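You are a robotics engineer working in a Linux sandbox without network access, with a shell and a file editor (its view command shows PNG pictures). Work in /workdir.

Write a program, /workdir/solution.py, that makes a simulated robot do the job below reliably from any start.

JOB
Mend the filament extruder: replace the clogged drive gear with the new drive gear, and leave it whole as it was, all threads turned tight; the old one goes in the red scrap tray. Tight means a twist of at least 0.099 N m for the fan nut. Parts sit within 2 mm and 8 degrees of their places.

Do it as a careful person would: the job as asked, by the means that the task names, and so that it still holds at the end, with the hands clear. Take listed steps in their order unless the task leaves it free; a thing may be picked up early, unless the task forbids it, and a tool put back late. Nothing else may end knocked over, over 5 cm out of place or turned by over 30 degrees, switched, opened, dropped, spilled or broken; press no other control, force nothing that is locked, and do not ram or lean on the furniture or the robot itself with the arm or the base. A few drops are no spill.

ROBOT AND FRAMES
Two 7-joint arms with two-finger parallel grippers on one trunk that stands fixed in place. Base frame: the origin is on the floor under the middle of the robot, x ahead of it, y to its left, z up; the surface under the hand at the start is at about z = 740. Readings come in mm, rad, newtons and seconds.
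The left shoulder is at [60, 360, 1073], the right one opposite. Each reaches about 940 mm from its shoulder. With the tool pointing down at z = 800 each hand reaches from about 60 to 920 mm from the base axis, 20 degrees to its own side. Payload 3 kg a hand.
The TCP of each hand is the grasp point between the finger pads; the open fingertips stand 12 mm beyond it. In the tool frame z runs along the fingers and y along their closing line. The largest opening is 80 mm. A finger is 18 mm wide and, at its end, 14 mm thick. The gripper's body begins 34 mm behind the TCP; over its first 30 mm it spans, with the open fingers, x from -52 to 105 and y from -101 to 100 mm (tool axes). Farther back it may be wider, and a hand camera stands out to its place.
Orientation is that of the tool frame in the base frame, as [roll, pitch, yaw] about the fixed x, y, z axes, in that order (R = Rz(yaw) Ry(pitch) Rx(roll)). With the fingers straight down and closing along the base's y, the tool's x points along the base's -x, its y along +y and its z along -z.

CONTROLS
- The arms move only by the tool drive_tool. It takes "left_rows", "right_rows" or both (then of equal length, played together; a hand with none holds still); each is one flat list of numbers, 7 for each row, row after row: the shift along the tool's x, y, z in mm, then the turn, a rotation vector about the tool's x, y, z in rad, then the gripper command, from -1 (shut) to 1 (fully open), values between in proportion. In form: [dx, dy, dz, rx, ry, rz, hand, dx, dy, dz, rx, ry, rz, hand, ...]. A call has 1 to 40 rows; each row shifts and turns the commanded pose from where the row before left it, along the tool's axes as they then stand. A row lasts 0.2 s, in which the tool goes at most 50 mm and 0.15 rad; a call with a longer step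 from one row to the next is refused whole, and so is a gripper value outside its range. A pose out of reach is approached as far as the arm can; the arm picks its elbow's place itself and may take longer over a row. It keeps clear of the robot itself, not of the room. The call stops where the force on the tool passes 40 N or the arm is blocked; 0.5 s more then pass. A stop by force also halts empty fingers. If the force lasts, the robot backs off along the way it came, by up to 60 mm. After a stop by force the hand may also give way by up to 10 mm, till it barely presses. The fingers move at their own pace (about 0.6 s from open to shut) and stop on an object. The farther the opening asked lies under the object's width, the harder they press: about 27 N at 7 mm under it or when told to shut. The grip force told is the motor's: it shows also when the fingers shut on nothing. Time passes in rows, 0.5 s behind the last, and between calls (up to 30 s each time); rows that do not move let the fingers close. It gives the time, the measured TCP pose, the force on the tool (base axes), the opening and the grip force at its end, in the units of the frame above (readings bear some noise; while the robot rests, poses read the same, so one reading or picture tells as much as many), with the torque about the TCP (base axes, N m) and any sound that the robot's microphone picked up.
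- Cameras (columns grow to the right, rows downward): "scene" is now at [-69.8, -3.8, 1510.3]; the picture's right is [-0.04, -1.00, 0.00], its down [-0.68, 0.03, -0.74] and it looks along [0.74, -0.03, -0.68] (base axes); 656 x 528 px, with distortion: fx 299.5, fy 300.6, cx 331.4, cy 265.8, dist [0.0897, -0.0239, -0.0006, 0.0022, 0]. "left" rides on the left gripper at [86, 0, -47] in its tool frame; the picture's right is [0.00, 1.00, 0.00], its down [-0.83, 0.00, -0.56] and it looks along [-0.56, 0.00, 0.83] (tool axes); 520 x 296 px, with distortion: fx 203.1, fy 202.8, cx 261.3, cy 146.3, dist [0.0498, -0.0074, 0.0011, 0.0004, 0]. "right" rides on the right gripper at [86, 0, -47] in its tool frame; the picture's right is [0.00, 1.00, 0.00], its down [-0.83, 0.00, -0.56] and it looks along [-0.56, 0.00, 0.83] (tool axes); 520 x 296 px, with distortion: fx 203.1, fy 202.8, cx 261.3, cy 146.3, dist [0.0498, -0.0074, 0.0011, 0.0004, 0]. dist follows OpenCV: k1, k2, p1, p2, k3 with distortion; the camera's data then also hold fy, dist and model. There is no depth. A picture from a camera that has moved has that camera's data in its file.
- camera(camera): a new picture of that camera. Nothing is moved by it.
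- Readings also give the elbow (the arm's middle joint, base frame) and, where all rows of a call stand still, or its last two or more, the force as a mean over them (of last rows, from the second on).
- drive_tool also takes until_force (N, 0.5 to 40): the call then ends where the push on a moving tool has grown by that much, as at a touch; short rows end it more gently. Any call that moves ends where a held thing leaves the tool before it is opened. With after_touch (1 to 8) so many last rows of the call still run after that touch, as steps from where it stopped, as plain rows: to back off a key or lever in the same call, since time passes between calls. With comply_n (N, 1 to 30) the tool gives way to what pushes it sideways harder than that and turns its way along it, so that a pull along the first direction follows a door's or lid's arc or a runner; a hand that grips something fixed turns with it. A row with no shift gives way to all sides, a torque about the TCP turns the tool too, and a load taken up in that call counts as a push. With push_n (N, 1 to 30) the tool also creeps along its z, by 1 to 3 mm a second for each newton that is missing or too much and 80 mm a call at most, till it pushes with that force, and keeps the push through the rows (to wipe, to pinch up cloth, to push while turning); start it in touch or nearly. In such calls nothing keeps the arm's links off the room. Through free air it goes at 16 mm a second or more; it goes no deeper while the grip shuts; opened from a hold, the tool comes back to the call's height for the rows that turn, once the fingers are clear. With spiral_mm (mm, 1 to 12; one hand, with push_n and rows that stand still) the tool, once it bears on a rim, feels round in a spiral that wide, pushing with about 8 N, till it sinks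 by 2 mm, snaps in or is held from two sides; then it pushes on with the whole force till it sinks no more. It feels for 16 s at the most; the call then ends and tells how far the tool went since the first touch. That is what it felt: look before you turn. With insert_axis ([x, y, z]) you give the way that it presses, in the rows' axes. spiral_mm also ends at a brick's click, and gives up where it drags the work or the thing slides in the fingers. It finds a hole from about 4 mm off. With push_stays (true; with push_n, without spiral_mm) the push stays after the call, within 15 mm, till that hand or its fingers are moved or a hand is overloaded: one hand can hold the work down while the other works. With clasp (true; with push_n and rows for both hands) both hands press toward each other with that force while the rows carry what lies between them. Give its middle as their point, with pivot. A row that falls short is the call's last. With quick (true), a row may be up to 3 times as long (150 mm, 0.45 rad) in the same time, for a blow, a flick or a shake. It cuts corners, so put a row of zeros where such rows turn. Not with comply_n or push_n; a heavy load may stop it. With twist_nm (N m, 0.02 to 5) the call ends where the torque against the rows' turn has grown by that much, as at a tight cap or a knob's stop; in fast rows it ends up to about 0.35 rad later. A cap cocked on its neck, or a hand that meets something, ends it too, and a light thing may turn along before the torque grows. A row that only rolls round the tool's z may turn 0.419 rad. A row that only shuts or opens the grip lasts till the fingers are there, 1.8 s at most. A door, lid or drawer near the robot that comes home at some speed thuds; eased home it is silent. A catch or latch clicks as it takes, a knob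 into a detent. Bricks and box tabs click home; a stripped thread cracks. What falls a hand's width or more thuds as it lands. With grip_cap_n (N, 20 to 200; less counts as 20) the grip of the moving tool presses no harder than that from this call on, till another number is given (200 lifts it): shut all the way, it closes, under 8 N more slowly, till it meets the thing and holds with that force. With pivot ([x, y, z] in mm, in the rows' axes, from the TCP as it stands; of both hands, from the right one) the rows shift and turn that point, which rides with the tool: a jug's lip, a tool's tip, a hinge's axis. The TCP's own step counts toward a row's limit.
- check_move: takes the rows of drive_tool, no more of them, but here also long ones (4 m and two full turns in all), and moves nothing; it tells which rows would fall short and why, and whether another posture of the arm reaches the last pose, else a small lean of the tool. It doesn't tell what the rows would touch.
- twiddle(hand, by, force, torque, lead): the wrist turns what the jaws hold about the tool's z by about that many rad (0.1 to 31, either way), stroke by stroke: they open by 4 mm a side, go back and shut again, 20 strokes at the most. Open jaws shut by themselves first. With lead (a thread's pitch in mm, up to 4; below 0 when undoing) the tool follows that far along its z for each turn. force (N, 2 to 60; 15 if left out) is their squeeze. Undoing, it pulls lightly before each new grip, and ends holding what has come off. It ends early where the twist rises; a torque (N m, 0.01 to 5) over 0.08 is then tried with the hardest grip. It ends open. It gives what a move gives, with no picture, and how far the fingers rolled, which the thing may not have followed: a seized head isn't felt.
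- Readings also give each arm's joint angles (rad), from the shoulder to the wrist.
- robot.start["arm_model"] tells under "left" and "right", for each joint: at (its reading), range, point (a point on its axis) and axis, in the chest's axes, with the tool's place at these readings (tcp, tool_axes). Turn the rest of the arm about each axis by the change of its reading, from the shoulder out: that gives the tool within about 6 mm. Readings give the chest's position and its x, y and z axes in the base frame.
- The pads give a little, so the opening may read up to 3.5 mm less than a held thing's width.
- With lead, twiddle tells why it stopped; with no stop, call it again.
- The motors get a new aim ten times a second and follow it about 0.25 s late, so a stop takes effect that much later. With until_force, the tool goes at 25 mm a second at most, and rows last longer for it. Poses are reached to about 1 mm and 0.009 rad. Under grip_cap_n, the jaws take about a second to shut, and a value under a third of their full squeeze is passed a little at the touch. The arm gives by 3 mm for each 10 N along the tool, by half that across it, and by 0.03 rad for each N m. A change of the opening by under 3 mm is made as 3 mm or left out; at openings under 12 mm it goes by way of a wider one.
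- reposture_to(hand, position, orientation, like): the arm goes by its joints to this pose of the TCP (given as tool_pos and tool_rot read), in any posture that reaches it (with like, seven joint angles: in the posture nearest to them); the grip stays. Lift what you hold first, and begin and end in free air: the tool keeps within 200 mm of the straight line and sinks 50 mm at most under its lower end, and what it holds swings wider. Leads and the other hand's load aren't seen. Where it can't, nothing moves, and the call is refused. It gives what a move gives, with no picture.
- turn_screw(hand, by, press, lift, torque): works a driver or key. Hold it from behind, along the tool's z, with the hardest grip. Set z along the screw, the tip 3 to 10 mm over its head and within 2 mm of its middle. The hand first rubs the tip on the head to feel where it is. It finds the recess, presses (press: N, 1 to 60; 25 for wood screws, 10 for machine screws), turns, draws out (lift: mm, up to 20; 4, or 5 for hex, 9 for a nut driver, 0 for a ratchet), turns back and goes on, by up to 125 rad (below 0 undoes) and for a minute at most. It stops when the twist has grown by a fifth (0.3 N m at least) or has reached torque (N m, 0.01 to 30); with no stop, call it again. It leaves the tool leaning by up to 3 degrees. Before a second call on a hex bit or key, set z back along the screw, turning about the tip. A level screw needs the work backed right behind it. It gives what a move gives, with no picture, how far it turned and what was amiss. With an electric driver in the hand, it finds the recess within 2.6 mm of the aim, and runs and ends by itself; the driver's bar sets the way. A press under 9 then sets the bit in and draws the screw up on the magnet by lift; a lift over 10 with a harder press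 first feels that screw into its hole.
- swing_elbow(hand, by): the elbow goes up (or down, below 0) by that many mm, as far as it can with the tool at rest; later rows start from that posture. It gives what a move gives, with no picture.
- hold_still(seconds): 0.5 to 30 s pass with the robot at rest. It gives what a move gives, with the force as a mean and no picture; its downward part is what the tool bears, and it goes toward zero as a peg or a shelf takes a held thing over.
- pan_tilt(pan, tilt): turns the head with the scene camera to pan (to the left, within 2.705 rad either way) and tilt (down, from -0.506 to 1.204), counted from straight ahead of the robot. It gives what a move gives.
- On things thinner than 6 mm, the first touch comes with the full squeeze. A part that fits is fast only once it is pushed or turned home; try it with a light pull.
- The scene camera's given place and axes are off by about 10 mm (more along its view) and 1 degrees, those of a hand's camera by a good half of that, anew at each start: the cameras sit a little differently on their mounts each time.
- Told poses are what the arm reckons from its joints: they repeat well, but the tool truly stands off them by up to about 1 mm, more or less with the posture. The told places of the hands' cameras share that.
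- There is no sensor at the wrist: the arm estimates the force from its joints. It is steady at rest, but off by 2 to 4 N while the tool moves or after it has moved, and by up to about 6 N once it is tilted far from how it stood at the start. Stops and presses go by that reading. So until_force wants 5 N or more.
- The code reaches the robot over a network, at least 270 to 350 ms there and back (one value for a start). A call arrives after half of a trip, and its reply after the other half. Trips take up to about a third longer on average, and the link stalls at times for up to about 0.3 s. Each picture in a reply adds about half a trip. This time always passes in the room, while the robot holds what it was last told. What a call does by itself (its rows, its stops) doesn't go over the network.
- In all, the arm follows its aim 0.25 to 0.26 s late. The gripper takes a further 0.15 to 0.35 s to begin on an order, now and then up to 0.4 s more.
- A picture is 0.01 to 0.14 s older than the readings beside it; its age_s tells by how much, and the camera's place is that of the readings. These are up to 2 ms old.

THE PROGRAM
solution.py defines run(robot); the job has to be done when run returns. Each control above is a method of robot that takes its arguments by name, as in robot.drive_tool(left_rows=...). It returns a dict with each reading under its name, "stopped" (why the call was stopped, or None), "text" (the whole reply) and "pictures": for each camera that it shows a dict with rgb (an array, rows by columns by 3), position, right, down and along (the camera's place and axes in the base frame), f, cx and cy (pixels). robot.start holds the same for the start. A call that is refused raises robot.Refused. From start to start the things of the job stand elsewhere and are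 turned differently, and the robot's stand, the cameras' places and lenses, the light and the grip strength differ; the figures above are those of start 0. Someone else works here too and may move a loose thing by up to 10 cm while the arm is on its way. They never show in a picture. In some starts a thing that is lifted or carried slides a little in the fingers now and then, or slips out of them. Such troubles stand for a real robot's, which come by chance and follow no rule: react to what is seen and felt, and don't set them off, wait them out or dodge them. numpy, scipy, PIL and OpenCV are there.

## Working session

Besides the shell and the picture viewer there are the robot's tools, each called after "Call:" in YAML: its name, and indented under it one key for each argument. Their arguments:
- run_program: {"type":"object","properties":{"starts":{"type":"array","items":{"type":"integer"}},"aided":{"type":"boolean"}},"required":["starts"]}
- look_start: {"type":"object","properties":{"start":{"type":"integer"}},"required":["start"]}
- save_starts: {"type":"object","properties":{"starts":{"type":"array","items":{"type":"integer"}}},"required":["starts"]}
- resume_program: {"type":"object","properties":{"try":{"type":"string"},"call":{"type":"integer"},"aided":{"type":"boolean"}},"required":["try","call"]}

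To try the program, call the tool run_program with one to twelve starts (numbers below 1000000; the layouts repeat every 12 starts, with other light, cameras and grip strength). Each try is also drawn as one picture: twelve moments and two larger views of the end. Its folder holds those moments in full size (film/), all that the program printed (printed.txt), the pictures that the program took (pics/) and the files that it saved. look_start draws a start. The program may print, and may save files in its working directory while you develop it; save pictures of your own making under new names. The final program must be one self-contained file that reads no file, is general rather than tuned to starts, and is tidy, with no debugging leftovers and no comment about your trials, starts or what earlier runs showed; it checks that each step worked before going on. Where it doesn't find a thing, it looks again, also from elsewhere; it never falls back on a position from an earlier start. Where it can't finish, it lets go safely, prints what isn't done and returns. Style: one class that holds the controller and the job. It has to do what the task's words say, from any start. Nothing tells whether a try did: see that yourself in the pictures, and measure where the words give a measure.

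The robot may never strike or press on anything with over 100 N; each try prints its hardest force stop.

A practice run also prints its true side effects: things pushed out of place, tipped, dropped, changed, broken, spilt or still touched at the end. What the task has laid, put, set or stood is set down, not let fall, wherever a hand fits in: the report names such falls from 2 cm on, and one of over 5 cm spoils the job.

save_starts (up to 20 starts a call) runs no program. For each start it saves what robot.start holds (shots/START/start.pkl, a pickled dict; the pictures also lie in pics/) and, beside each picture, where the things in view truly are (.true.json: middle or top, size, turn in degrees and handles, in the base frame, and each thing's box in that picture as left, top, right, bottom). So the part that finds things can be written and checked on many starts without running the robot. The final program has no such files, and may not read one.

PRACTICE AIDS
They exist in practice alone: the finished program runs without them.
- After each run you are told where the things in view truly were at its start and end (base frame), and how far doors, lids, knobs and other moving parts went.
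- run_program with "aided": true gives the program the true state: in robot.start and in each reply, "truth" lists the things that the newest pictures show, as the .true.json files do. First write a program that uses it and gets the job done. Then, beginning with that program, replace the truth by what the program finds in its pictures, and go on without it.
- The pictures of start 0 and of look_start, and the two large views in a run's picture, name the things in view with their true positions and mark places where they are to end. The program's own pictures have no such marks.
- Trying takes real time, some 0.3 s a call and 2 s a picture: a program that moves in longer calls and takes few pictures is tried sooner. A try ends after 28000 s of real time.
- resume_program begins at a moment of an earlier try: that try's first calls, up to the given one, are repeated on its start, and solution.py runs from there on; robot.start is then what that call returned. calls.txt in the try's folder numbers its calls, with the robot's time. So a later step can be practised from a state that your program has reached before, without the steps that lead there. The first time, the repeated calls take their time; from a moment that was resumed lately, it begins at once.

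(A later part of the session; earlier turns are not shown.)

```bash
cd /workdir; python3 -c "
import json,pickle
for s in range(12):
    d=pickle.load(open(f'shots/{s}/start.pkl','rb'))
    print('---',s,d['left_tool_pos'],d['right_tool_pos'],d['chest position'],d['head pan, tilt'])
    seen={}
    for c in ['scene','left','right']:
        t=json.load(open(f'shots/{s}/pics/000_{c}.true.json'))
        for th in t['things']:
            seen[(th['name'],tuple(th.get('centre',th.get('top'))))]=th
    for k,th in seen.items():
        if th['name'] in ('cooling fan','fan guard','fan nut','nylon spacer','red scrap tray') and s>0: continue
        print('  ',{a:b for a,b in th.items() if a not in('box','tilt')})
"
python3 - <<'E'
from PIL import Image
W=Image.new('RGB',(4*480,3*360))
for s in range(12):
    im=Image.open(f'/workdir/shots/{s}/pics/000_scene.png').crop((200,160,440,340)).resize((480,360),Image.LANCZOS)
    W.paste(im,((s%4)*480,(s//4)*360))
W.save('/workdir/pics/all_scene.png')
E
```

```text
--- 0 [497.1, 251.2, 1121.2] [544.5, -98.1, 1113.4] [-0.1, 0.2, 1073.0] [-0.042, 0.742]
   {'name': 'new drive gear', 'centre': [662.0, 105.0, 758.0], 'size': [12.0, 12.0, 21.0], 'yaw': -27.0, 'foot_top_z': [748.0, 769.0]}
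   {'name': 'heat sink', 'centre': [765.0, 130.0, 816.0], 'size': [40.0, 40.0, 11.0], 'yaw': -90.0, 'foot_top_z': [811.0, 822.0]}
   {'name': 'cooling fan', 'centre': [765.0, 130.0, 837.0], 'size': [40.0, 40.0, 10.0], 'yaw': -90.0, 'foot_top_z': [832.0, 842.0]}
   {'name': 'fan guard', 'centre': [765.0, 130.0, 844.0], 'size': [40.0, 40.0, 5.0], 'yaw': -90.0, 'foot_top_z': [842.0, 847.0]}
   {'name': 'fan nut', 'centre': [780.0, 114.0, 853.0], 'size': [16.0, 16.0, 13.0], 'yaw': -90.0, 'foot_top_z': [847.0, 860.0]}
   {'name': 'fan nut', 'centre': [749.0, 145.0, 853.0], 'size': [16.0, 16.0, 13.0], 'yaw': -90.0, 'foot_top_z': [847.0, 860.0]}
   {'name': 'red scrap tray', 'top': [809.0, -56.0, 752.0], 'size': [82.0, 62.0], 'yaw': 110.0}
   {'name': 'scrap tray', 'centre': [809.0, -56.0, 759.0], 'size': [90.0, 70.0, 22.0], 'yaw': 110.0, 'foot_top_z': [748.0, 770.0]}
--- 1 [560.5, 246.1, 1033.2] [555.4, -282.6, 1050.3] [0.1, -0.0, 1073.0] [-0.019, 0.719]
   {'name': 'new drive gear', 'centre': [735.0, 122.0, 758.0], 'size': [12.0, 12.0, 21.0], 'yaw': 157.0, 'foot_top_z': [748.0, 769.0]}
   {'name': 'heat sink', 'centre': [765.0, 30.0, 816.0], 'size': [40.0, 40.0, 11.0], 'yaw': -90.0, 'foot_top_z': [811.0, 822.0]}
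   {'name': 'scrap tray', 'centre': [769.0, -177.0, 759.0], 'size': [90.0, 70.0, 22.0], 'yaw': -134.0, 'foot_top_z': [748.0, 770.0]}
   {'name': 'extruder motor', 'centre': [740.0, 19.0, 801.0], 'size': [64.0, 104.0, 106.0], 'yaw': -90.0, 'foot_top_z': [748.0, 854.0]}
   {'name': 'teal kit board', 'centre': [805.0, 30.0, 762.0], 'size': [520.0, 300.0, 44.0], 'yaw': -90.0, 'foot_top_z': [740.0, 784.0]}
--- 2 [611.7, 255.5, 1031.0] [610.5, -280.1, 1045.1] [-0.2, -0.0, 1072.9] [-0.339, 0.824]
   {'name': 'new drive gear', 'centre': [616.0, -11.0, 758.0], 'size': [12.0, 12.0, 21.0], 'yaw': -48.0, 'foot_top_z': [748.0, 769.0]}
   {'name': 'heat sink', 'centre': [715.0, -20.0, 816.0], 'size': [40.0, 40.0, 11.0], 'yaw': -90.0, 'foot_top_z': [811.0, 822.0]}
   {'name': 'scrap tray', 'centre': [706.0, -225.0, 759.0], 'size': [90.0, 70.0, 22.0], 'yaw': -152.0, 'foot_top_z': [748.0, 770.0]}
   {'name': 'extruder motor', 'centre': [690.0, -31.0, 801.0], 'size': [64.0, 104.0, 106.0], 'yaw': -90.0, 'foot_top_z': [748.0, 854.0]}
   {'name': 'red patch lead', 'centre': [851.0, 427.0, 742.0], 'corners': [[870.0, 379.0, 742.0], [872.0, 493.0, 745.0], [828.0, 493.0, 745.0], [837.0, 378.0, 742.0]], 'top_z': 745.0}
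   {'name': 'teal kit board', 'centre': [755.0, -20.0, 762.0], 'size': [520.0, 300.0, 44.0], 'yaw': -90.0, 'foot_top_z': [740.0, 784.0]}
   {'name': 'red plug', 'centre': [828.0, 516.0, 745.0], 'size': [10.0, 10.0, 50.0], 'yaw': -179.0, 'foot_top_z': [740.0, 750.0]}
--- 3 [603.3, 283.9, 1093.3] [560.1, -217.4, 1065.2] [-0.1, -0.1, 1073.1] [-0.051, 0.749]
   {'name': 'new drive gear', 'centre': [664.0, -64.0, 758.0], 'size': [12.0, 12.0, 21.0], 'yaw': -164.0, 'foot_top_z': [748.0, 769.0]}
   {'name': 'heat sink', 'centre': [715.0, 30.0, 816.0], 'size': [40.0, 40.0, 11.0], 'yaw': -90.0, 'foot_top_z': [811.0, 822.0]}
   {'name': 'scrap tray', 'centre': [746.0, -99.0, 759.0], 'size': [90.0, 70.0, 22.0], 'yaw': -125.0, 'foot_top_z': [748.0, 770.0]}
   {'name': 'extruder motor', 'centre': [690.0, 19.0, 801.0], 'size': [64.0, 104.0, 106.0], 'yaw': -90.0, 'foot_top_z': [748.0, 854.0]}
--- 4 [496.9, 320.1, 1051.5] [556.3, -210.8, 1087.2] [-0.1, 0.1, 1073.1] [0.084, 0.792]
   {'name': 'new drive gear', 'centre': [566.0, -12.0, 758.0], 'size': [12.0, 12.0, 21.0], 'yaw': -110.0, 'foot_top_z': [748.0, 769.0]}
   {'name': 'heat sink', 'centre': [665.0, 130.0, 816.0], 'size': [40.0, 40.0, 11.0], 'yaw': -90.0, 'foot_top_z': [811.0, 822.0]}
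   {'name': 'extruder motor', 'centre': [640.0, 119.0, 801.0], 'size': [64.0, 104.0, 106.0], 'yaw': -90.0, 'foot_top_z': [748.0, 854.0]}
   {'name': 'scrap tray', 'centre': [664.0, -77.0, 759.0], 'size': [90.0, 70.0, 22.0], 'yaw': 52.0, 'foot_top_z': [748.0, 770.0]}
   {'name': 'teal kit board', 'centre': [705.0, 130.0, 762.0], 'size': [520.0, 300.0, 44.0], 'yaw': -90.0, 'foot_top_z': [740.0, 784.0]}
--- 5 [553.1, 284.7, 1062.8] [618.8, -231.1, 1113.6] [-0.1, 0.1, 1072.8] [-0.087, 0.761]
   {'name': 'new drive gear', 'centre': [648.0, -102.0, 758.0], 'size': [12.0, 12.0, 21.0], 'yaw': 151.0, 'foot_top_z': [748.0, 769.0]}
   {'name': 'heat sink', 'centre': [715.0, 80.0, 816.0], 'size': [40.0, 40.0, 11.0], 'yaw': -90.0, 'foot_top_z': [811.0, 822.0]}
   {'name': 'extruder motor', 'centre': [690.0, 69.0, 801.0], 'size': [64.0, 104.0, 106.0], 'yaw': -90.0, 'foot_top_z': [748.0, 854.0]}
   {'name': 'scrap tray', 'centre': [785.0, -100.0, 759.0], 'size': [90.0, 70.0, 22.0], 'yaw': -90.0, 'foot_top_z': [748.0, 770.0]}
   {'name': 'teal kit board', 'centre': [755.0, 80.0, 762.0], 'size': [520.0, 300.0, 44.0], 'yaw': -90.0, 'foot_top_z': [740.0, 784.0]}
--- 6 [494.5, 234.2, 1105.0] [589.3, -211.5, 1030.8] [-0.1, 0.0, 1073.0] [-0.079, 0.733]
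   {'name': 'new drive gear', 'centre': [620.0, -147.0, 758.0], 'size': [12.0, 12.0, 21.0], 'yaw': 153.0, 'foot_top_z': [748.0, 769.0]}
   {'name': 'heat sink', 'centre': [715.0, 30.0, 816.0], 'size': [40.0, 40.0, 11.0], 'yaw': -90.0, 'foot_top_z': [811.0, 822.0]}
   {'name': 'extruder motor', 'centre': [690.0, 19.0, 801.0], 'size': [64.0, 104.0, 106.0], 'yaw': -90.0, 'foot_top_z': [748.0, 854.0]}
   {'name': 'teal kit board', 'centre': [755.0, 30.0, 762.0], 'size': [520.0, 300.0, 44.0], 'yaw': -90.0, 'foot_top_z': [740.0, 784.0]}
   {'name': 'scrap tray', 'centre': [825.0, 21.0, 759.0], 'size': [90.0, 70.0, 22.0], 'yaw': -65.0, 'foot_top_z': [748.0, 770.0]}
--- 7 [531.7, 246.7, 1095.0] [478.8, -214.6, 1103.4] [0.2, 0.0, 1073.1] [-0.082, 0.813]
   {'name': 'new drive gear', 'centre': [674.0, -184.0, 758.0], 'size': [12.0, 12.0, 21.0], 'yaw': -147.0, 'foot_top_z': [748.0, 769.0]}
   {'name': 'heat sink', 'centre': [715.0, 30.0, 816.0], 'size': [40.0, 40.0, 11.0], 'yaw': -90.0, 'foot_top_z': [811.0, 822.0]}
   {'name': 'extruder motor', 'centre': [690.0, 19.0, 801.0], 'size': [64.0, 104.0, 106.0], 'yaw': -90.0, 'foot_top_z': [748.0, 854.0]}
--- 8 [546.0, 264.0, 1020.7] [596.2, -242.9, 1036.5] [-0.0, -0.0, 1073.2] [0.206, 0.656]
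   {'name': 'new drive gear', 'centre': [659.0, 100.0, 758.0], 'size': [12.0, 12.0, 21.0], 'yaw': -73.0, 'foot_top_z': [748.0, 769.0]}
   {'name': 'heat sink', 'centre': [715.0, 30.0, 816.0], 'size': [40.0, 40.0, 11.0], 'yaw': -90.0, 'foot_top_z': [811.0, 822.0]}
   {'name': 'scrap tray', 'centre': [794.0, -92.0, 759.0], 'size': [90.0, 70.0, 22.0], 'yaw': 70.0, 'foot_top_z': [748.0, 770.0]}
   {'name': 'extruder motor', 'centre': [690.0, 19.0, 801.0], 'size': [64.0, 104.0, 106.0], 'yaw': -90.0, 'foot_top_z': [748.0, 854.0]}
   {'name': 'teal kit board', 'centre': [755.0, 30.0, 762.0], 'size': [520.0, 300.0, 44.0], 'yaw': -90.0, 'foot_top_z': [740.0, 784.0]}
--- 9 [486.6, 291.2, 1041.8] [577.1, -184.4, 1077.6] [-0.1, 0.1, 1073.1] [0.072, 0.761]
   {'name': 'new drive gear', 'centre': [621.0, -3.0, 758.0], 'size': [12.0, 12.0, 21.0], 'yaw': 160.0, 'foot_top_z': [748.0, 769.0]}
   {'name': 'heat sink', 'centre': [715.0, 130.0, 816.0], 'size': [40.0, 40.0, 11.0], 'yaw': -90.0, 'foot_top_z': [811.0, 822.0]}
   {'name': 'extruder motor', 'centre': [690.0, 119.0, 801.0], 'size': [64.0, 104.0, 106.0], 'yaw': -90.0, 'foot_top_z': [748.0, 854.0]}
   {'name': 'scrap tray', 'centre': [736.0, -22.0, 759.0], 'size': [90.0, 70.0, 22.0], 'yaw': 92.0, 'foot_top_z': [748.0, 770.0]}
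   {'name': 'teal kit board', 'centre': [755.0, 130.0, 762.0], 'size': [520.0, 300.0, 44.0], 'yaw': -90.0, 'foot_top_z': [740.0, 784.0]}
--- 10 [593.4, 303.1, 1113.2] [615.5, -311.1, 1041.8] [0.0, -0.0, 1073.0] [-0.148, 0.792]
   {'name': 'new drive gear', 'centre': [566.0, -53.0, 758.0], 'size': [12.0, 12.0, 21.0], 'yaw': -118.0, 'foot_top_z': [748.0, 769.0]}
   {'name': 'heat sink', 'centre': [665.0, 30.0, 816.0], 'size': [40.0, 40.0, 11.0], 'yaw': -90.0, 'foot_top_z': [811.0, 822.0]}
   {'name': 'clogged drive gear', 'centre': [665.0, 30.0, 799.0], 'size': [12.0, 12.0, 21.0], 'yaw': -90.0, 'foot_top_z': [788.0, 809.0]}
   {'name': 'scrap tray', 'centre': [727.0, -100.0, 759.0], 'size': [90.0, 70.0, 22.0], 'yaw': 165.0, 'foot_top_z': [748.0, 770.0]}
   {'name': 'extruder leaflet', 'centre': [980.0, -220.0, 873.0], 'size': [420.0, 193.0, 265.0], 'yaw': -90.0, 'foot_top_z': [740.0, 1005.0]}
   {'name': 'extruder motor', 'centre': [640.0, 19.0, 801.0], 'size': [64.0, 104.0, 106.0], 'yaw': -90.0, 'foot_top_z': [748.0, 854.0]}
--- 11 [454.0, 343.1, 1064.2] [550.2, -118.8, 1089.5] [-0.1, -0.0, 1073.3] [-0.002, 0.77]
   {'name': 'new drive gear', 'centre': [637.0, 73.0, 758.0], 'size': [12.0, 12.0, 21.0], 'yaw': -43.0, 'foot_top_z': [748.0, 769.0]}
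   {'name': 'heat sink', 'centre': [715.0, 180.0, 816.0], 'size': [40.0, 40.0, 11.0], 'yaw': -90.0, 'foot_top_z': [811.0, 822.0]}
   {'name': 'scrap tray', 'centre': [744.0, -21.0, 759.0], 'size': [90.0, 70.0, 22.0], 'yaw': -45.0, 'foot_top_z': [748.0, 770.0]}
   {'name': 'extruder motor', 'centre': [690.0, 169.0, 801.0], 'size': [64.0, 104.0, 106.0], 'yaw': -90.0, 'foot_top_z': [748.0, 854.0]}
```

View /workdir/pics/all_scene.png

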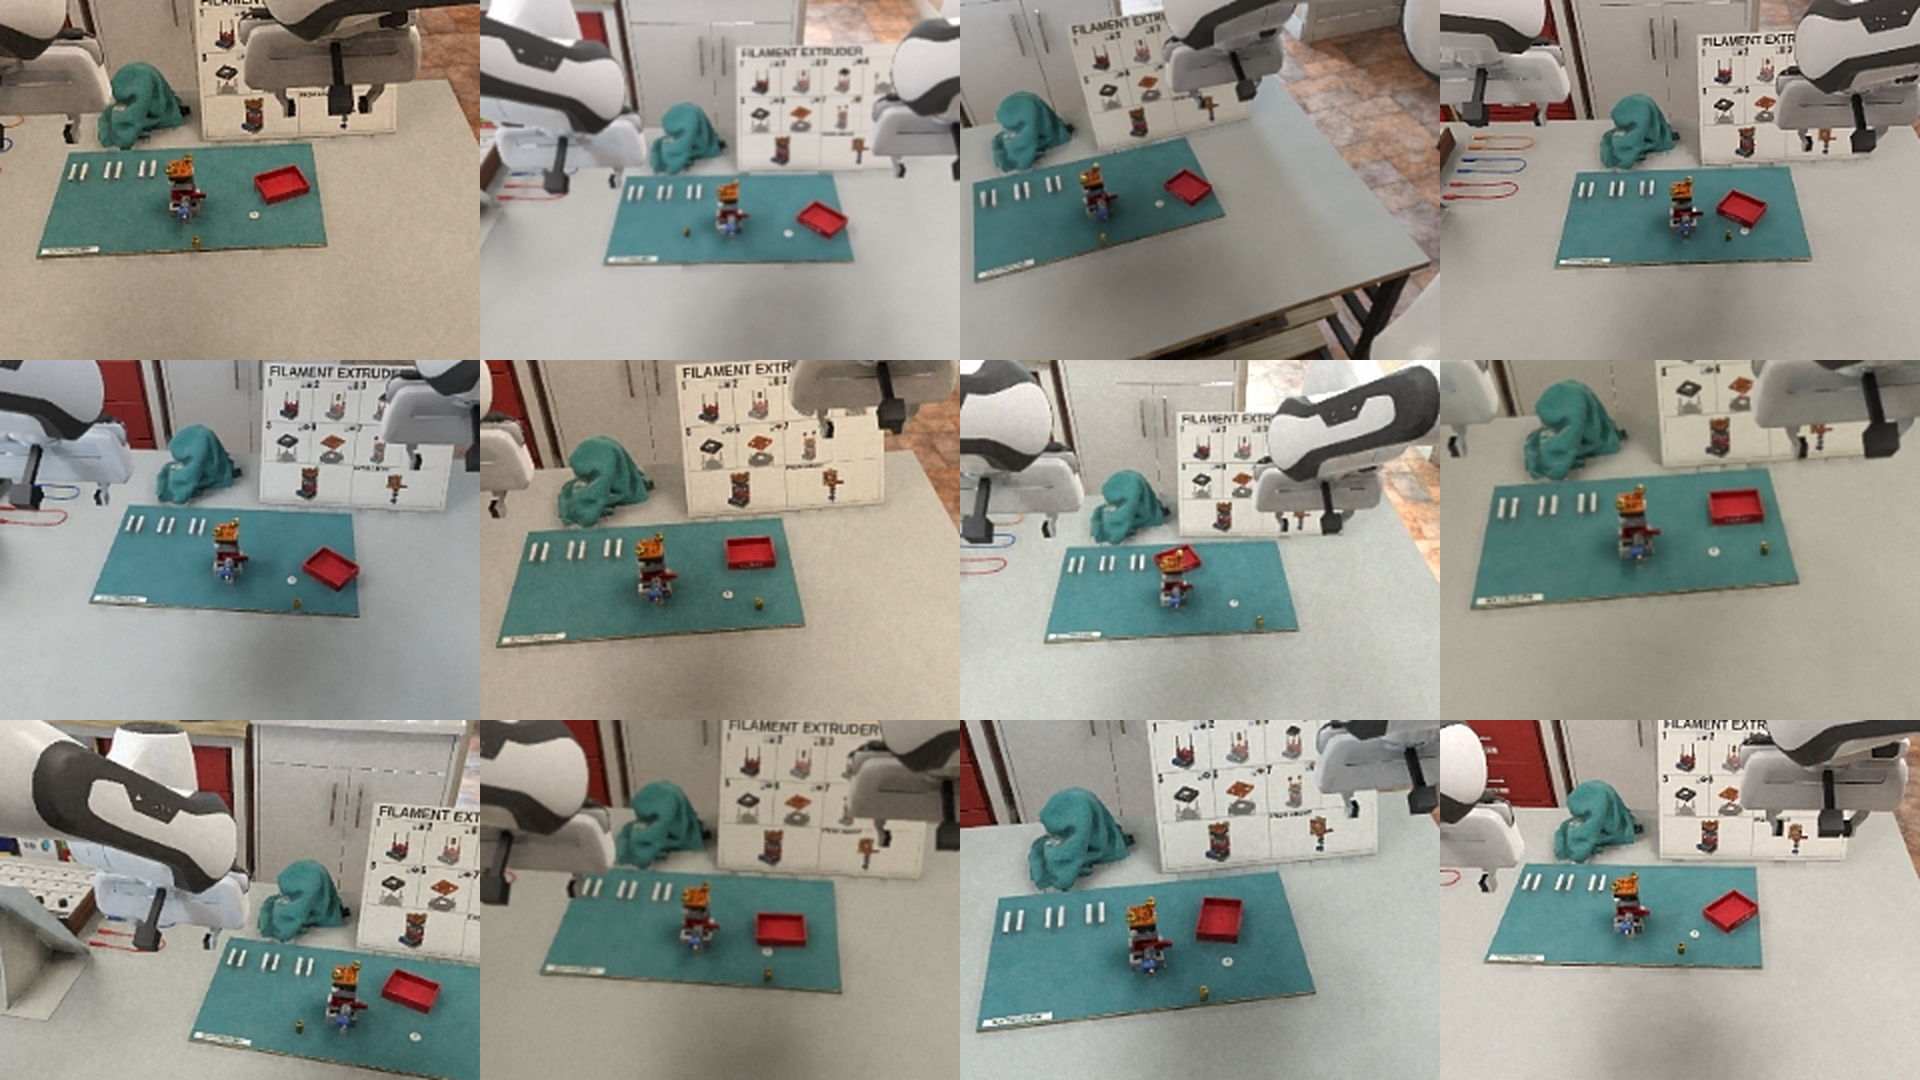

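```bash
mkdir -p /workdir/dev; cd /workdir; cat > dev/base.py <<'E'
import numpy as np, cv2, pickle, os
from scipy.spatial.transform import Rotation as Rot

def Rz(a): return Rot.from_euler('z',a).as_matrix()
DOWN=np.diag([-1.,1.,-1.])
def down(yaw=0.,pitch=0.):
    return Rz(yaw)@Rot.from_euler('y',pitch).as_matrix()@DOWN

class Base:
    def __init__(s,robot):
        s.robot=robot; s.last=robot.start; s.grip={'left':1.,'right':1.}; s.n=0
        s.truth={}
        s.note(robot.start)
    def note(s,r):
        if 'left_tool_pos' in r: s.last=r
        return r
    def pose(s,h):
        return np.array(s.last[h+'_tool_pos'],float), Rot.from_euler('xyz',s.last[h+'_tool_rot']).as_matrix()
    def rows(s,h,p,R,step=45,grip=None,frm=None):
        p0,R0=frm or s.pose(h)
        g=s.grip[h] if grip is None else grip
        w=Rot.from_matrix(R0.T@R).as_rotvec()
        n=int(max(1,np.ceil(np.linalg.norm(p-p0)/step),np.ceil(np.linalg.norm(w)/0.14)))
        out=[];Rc=R0
        for i in range(n):
            out.append(list(Rc.T@((p-p0)/n))+list(w/n)+[g])
            Rc=Rc@Rot.from_rotvec(w/n).as_matrix()
        return out
    def drive(s,h,rows,**kw):
        for i in range(0,len(rows),40):
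            r=s.note(s.robot.drive_tool(**{h+'_rows':[float(x) for row in rows[i:i+40] for x in row]},**kw))
            if r['stopped']: print('STOPPED',r['stopped']); break
        s.grip[h]=rows[-1][6]
        return r
    def move(s,h,p,R=None,step=45,grip=None,**kw):
        if R is None: R=s.pose(h)[1]
        return s.drive(h,s.rows(h,np.array(p,float),R,step,grip),**kw)
    def shot(s,c,name):
        r=s.robot.camera(camera=c)
        pic=r['pictures'][c]
        d=dict(pic=pic,last={k:v for k,v in s.last.items() if k not in('pictures','arm_model')},truth=r.get('truth'))
        pickle.dump(d,open(name+'.pkl','wb'))
        return r
E
cat > dev/exp1.py <<'E'
def run(robot):
    import time
    b=Base(robot)
    print(os.getcwd(), os.listdir('.'), os.path.exists('/workdir/dev'))
    print(robot.start['truth'])
    C=np.array([765,130,820.])
    r=b.move('right',[500,-300,1100],down())
    print(r['text']); print(r.keys(), r['pictures'].keys())
    # camera looks forward at 34 deg with the tool down
    r=b.move('left',[740,130,920],down())
    print(r['text'])
    r=b.shot('left','a0'); print(r['text']); print(r.keys())
    b.move('left',[765,130,880],down()); b.shot('left','a1')
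    b.move('left',[765,130,900],down(np.pi/4)); b.shot('left','a2')
    b.move('left',[765,130,900],down(-np.pi/4)); b.shot('left','a3')
    b.move('left',[765,130,900],down(-np.pi/2)); b.shot('left','a4')
    b.move('left',[765,130,900],down(0));
    b.move('left',[690,130,900],down(0,-0.5)); b.shot('left','a5')
    b.move('left',[700,130,830],down(0,-0.7)); b.shot('left','a6')
    b.move('left',[690,130,930],down(0,-0.5))
    b.move('left',[800,300,900],down(0)); b.shot('left','a7')
    b.move('left',[830,300,830],down(0)); b.shot('left','a8')
    b.move('left',[700,350,1000],down(0))
    b.move('right',[700,-40,830],down(0)); b.shot('right','b0')
    b.move('right',[700,-120,950],down(0))
    b.move('right',[860,-120,900],down(0,-0.8)); b.shot('right','b1')
    b.move('right',[900,-50,900],down(0,-0.8)); b.shot('right','b2')
    b.move('right',[900,-190,900],down(0,-0.8)); b.shot('right','b3')
    b.move('right',[700,-120,950],down(0))
    b.move('right',[765,50,850],down(np.pi/2,-0.6)); b.shot('right','b4')
E
cat dev/base.py dev/exp1.py > solution.py
```

```text
(no output)
```

Call:
run_program:
  starts: [0]
  aided: true

```text
start 0: the program ran to its end; ended at 50 s after 34 calls; force stops 0; side effects: none; picture: runs/002_start0/film.png
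truly, at the start (base frame, mm): new drive gear middle [662.0, 105.0, 758.0], turned -27.0 degrees; heat sink middle [765.0, 130.0, 816.0], turned -90.0 degrees; cooling fan middle [765.0, 130.0, 837.0], turned -90.0 degrees; fan guard middle [765.0, 130.0, 844.0], turned -90.0 degrees; fan nut middle [780.0, 114.0, 853.0], turned -90.0 degrees; fan nut middle [749.0, 145.0, 853.0], turned -90.0 degrees; red scrap tray top [809.0, -56.0, 752.0], turned 110.0 degrees; scrap tray middle [809.0, -56.0, 759.0], turned 110.0 degrees
truly, at the end (base frame, mm): new drive gear middle [662.0, 105.0, 758.0], turned -27.0 degrees; heat sink middle [765.0, 130.0, 816.0], turned -90.0 degrees; nylon spacer middle [780.0, 114.0, 827.0], turned -90.0 degrees; nylon spacer middle [749.0, 145.0, 827.0], turned -90.0 degrees; cooling fan middle [765.0, 130.0, 837.0], turned -90.0 degrees; fan guard middle [765.0, 130.0, 844.0], turned -90.0 degrees; fan nut middle [780.0, 114.0, 853.0], turned -90.0 degrees; fan nut middle [749.0, 145.0, 853.0], turned -90.0 degrees; clogged drive gear middle [765.0, 130.0, 799.0], turned -90.0 degrees; red scrap tray top [809.0, -56.0, 752.0], turned 110.0 degrees; extruder motor middle [740.0, 119.0, 801.0], turned -90.0 degrees; teal kit board middle [805.0, 130.0, 762.0], turned -90.0 degrees; scrap tray middle [809.0, -56.0, 759.0], turned 110.0 degrees; extruder leaflet middle [1077.0, -104.0, 873.0], turned -90.0 degrees; band t-shirt middle [1076.0, 250.0, 775.0], its own corners (two of the hem, then the upper outer ends) [[995.0, 255.0, 742.0], [1071.0, 273.0, 741.0], [1092.0, 152.0, 741.0], [1015.0, 323.0, 743.0]], the middle of its top edge [1168.0, 198.0, 742.0], 17% lying open; red patch lead middle [901.0, 577.0, 742.0]
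145.0, 853.0], 'size': [16.0, 16.0, 13.0], 'yaw': -90.0, 'tilt': 0, 'foot_top_z': [847.0, 860.0]}, {'name': 'red scrap tray', 'top': [809.0, -56.0, 752.0], 'size': [82.0, 62.0], 'yaw': 110.0}, {'name': 'scrap tray', 'centre': [809.0, -56.0, 759.0], 'size': [90.0, 70.0, 22.0], 'yaw': 110.0, 'tilt': 0, 'foot_top_z': [748.0, 770.0]}]
time: 1.7
left_tool_pos: [497.2, 251.4, 1121.2]
left_tool_rot: [-3.142, 0.0, 3.141]
left_contact_force: [0.1, 0.2, 0.0]
left_torque: [0.06, -0.08, 0.16]
left_finger_gap: 80.0
left_grip_force: 0.0
left_joint angles: [0.113, -0.332, 0.119, 2.292, 0.042, 1.18, 0.209]
left_elbow: [34.0, 352.8, 1398.1]
right_tool_pos: [499.3, -300.3, 1100.1]
right_tool_rot: [3.138, 0.002, -3.14]
right_contact_force: [-0.4, 0.2, -0.2]
right_torque: [-0.02, 0.13, -0.16]
right_finger_gap: 80.0
right_grip_force: 0.1
right_joint angles: [0.209, -0.339, -0.07, 2.356, -0.023, 1.122, 0.15]
right_elbow: [33.9, -371.0, 1397.9]
right joints allow a turn about the tool's z of: [2.094, -4.538]
chest position: [-0.1, 0.4, 1073.0]
chest axes: [[1.0, 0.0, 0.0], [0.0, 1.0, -0.0001], [0.0, 0.0001, 1.0]]
head pan, tilt: [-0.042, 0.742]
dict_keys(['stopped', 'text', 'time', 'left_tool_pos', 'left_tool_rot', 'left_contact_force', 'left_torque', 'left_finger_gap', 'left_grip_force', 'left_joint angles', 'left_elbow', 'right_tool_pos', 'right_tool_rot', 'right_contact_force', 'right_torque', 'right_finger_gap', 'right_grip_force', 'right_joint angles', 'right_elbow', "right joints allow a turn about the tool's z of", 'chest position', 'chest axes', 'head pan, tilt', 'truth', 'pictures']) dict_keys([])
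time: 4.1
left_tool_pos: [740.7, 129.7, 920.8]
left_tool_rot: [-3.142, -0.002, 3.141]
left_contact_force: [-1.1, 0.6, 0.7]
left_torque: [0.02, -0.1, -0.05]
left_finger_gap: 80.0
left_grip_force: 0.0
left_joint angles: [0.213, 0.689, 0.145, 1.456, -0.11, 1.007, 0.386]
left_elbow: [316.0, 291.9, 1264.9]
right_tool_pos: [499.5, -299.8, 1099.7]
right_tool_rot: [-3.142, 0.0, -3.14]
right_contact_force: [1.7, -0.6, 0.1]
right_torque: [0.17, 0.33, -0.04]
right_finger_gap: 80.0
right_grip_force: 0.1
right_joint angles: [0.209, -0.337, -0.068, 2.354, -0.024, 1.124, 0.155]
right_elbow: [34.9, -371.1, 1398.0]
left joints allow a turn about the tool's z of: [4.363, -1.92]
chest position: [-0.4, 0.3, 1073.0]
chest axes: [[1.0, -0.0001, 0.0003], [0.0001, 1.0, -0.0001], [-0.0003, 0.0001, 1.0]]
head pan, tilt: [-0.042, 0.742]
taken
dict_keys(['stopped', 'text', 'taken', 'truth', 'pictures'])
```

```bash
cd /workdir; ls -R runs/002_start0 | head -80; head -c 600 runs/002_start0/printed.txt; cat runs/002_start0/calls.txt | cut -c1-200| head -20
cat > dev/mont.py <<'E'
import sys,pickle,cv2,numpy as np
def load(p):
    if p.endswith('.pkl'): return pickle.load(open(p,'rb'))['pic']['rgb'][:,:,::-1]
    return cv2.imread(p)
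if __name__=='__main__':
    out=sys.argv[1]; sc=float(sys.argv[2]); cols=int(sys.argv[3]); fs=sys.argv[4:]
    ims=[]
    for f in fs:
        im=cv2.resize(np.ascontiguousarray(load(f)),None,fx=sc,fy=sc,interpolation=cv2.INTER_CUBIC)
        cv2.putText(im,f.split('/')[-1],(5,18),0,0.6,(0,255,255),2)
        ims.append(im)
    h=max(i.shape[0] for i in ims); w=max(i.shape[1] for i in ims)
    W=np.zeros((h*((len(ims)+cols-1)//cols),w*cols,3),np.uint8)
    for k,i in enumerate(ims): W[(k//cols)*h:(k//cols)*h+i.shape[0],(k%cols)*w:(k%cols)*w+i.shape[1]]=i
    cv2.imwrite(out,W)
E
R=runs/002_start0; python3 dev/mont.py pics/m1.png 1.9 2 $R/a[0-5].pkl;  python3 dev/mont.py pics/m2.png 1.9 2 $R/a[6-8].pkl $R/b[014].pkl; python3 dev/mont.py pics/m3.png 3 1 $R/b[23].pkl
```

```text
runs/002_start0:
a0.pkl
a1.pkl
a2.pkl
a3.pkl
a4.pkl
a5.pkl
a6.pkl
a7.pkl
a8.pkl
b0.pkl
b1.pkl
b2.pkl
b3.pkl
b4.pkl
calls.txt
film
film.png
pics
printed.txt
solution.py

runs/002_start0/film:
00_0s.png
01_6s.png
02_6s.png
03_12s.png
04_18s.png
05_25s.png
06_25s.png
07_31s.png
08_38s.png
09_45s.png
10_45s.png
11_50s.png

runs/002_start0/pics:
000_left.json
000_left.png
000_right.json
000_right.png
000_scene.json
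000_scene.png
003_left.json
003_left.png
006_left.json
006_left.png
008_left.json
008_left.png
011_left.json
011_left.png
013_left.json
013_left.png
017_left.json
017_left.png
019_left.json
019_left.png
023_left.json
023_left.png
025_left.json
025_left.png
029_right.json
029_right.png
033_right.json
033_right.png
035_right.json
035_right.png
037_right.json
037_right.png
041_right.json
041_right.png
/workdir/runs/002_start0 ['.link', 'solution.py', 'printed.txt', 'pics'] True
[{'name': 'new drive gear', 'centre': [662.0, 105.0, 758.0], 'size': [12.0, 12.0, 21.0], 'yaw': -27.0, 'tilt': 0, 'foot_top_z': [748.0, 769.0]}, {'name': 'heat sink', 'centre': [765.0, 130.0, 816.0], 'size': [40.0, 40.0, 11.0], 'yaw': -90.0, 'tilt': 0, 'foot_top_z': [811.0, 822.0]}, {'name': 'cooling fan', 'centre': [765.0, 130.0, 837.0], 'size': [40.0, 40.0, 10.0], 'yaw': -90.0, 'tilt': 0, 'foot_top_z': [832.0, 842.0]}, {'name': 'fan guard', 'centre': [765.0, 130.0, 844.0], 'size': [40.0, 40.0, 5.0], 'yaw': -90.0, '1 1.7 s drive_tool
2 4.1 s drive_tool
3 4.4 s camera
4 5.8 s drive_tool
5 6.1 s camera
6 8.3 s drive_tool
7 8.6 s camera
8 12.0 s drive_tool
9 12.3 s camera
10 14.6 s drive_tool
11 14.9 s camera
12 18.3 s drive_tool
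13 20.7 s drive_tool
14 21.0 s camera
15 22.5 s drive_tool
16 22.8 s camera
17 24.6 s drive_tool
18 26.4 s drive_tool
19 26.7 s camera
20 28.8 s drive_tool
```

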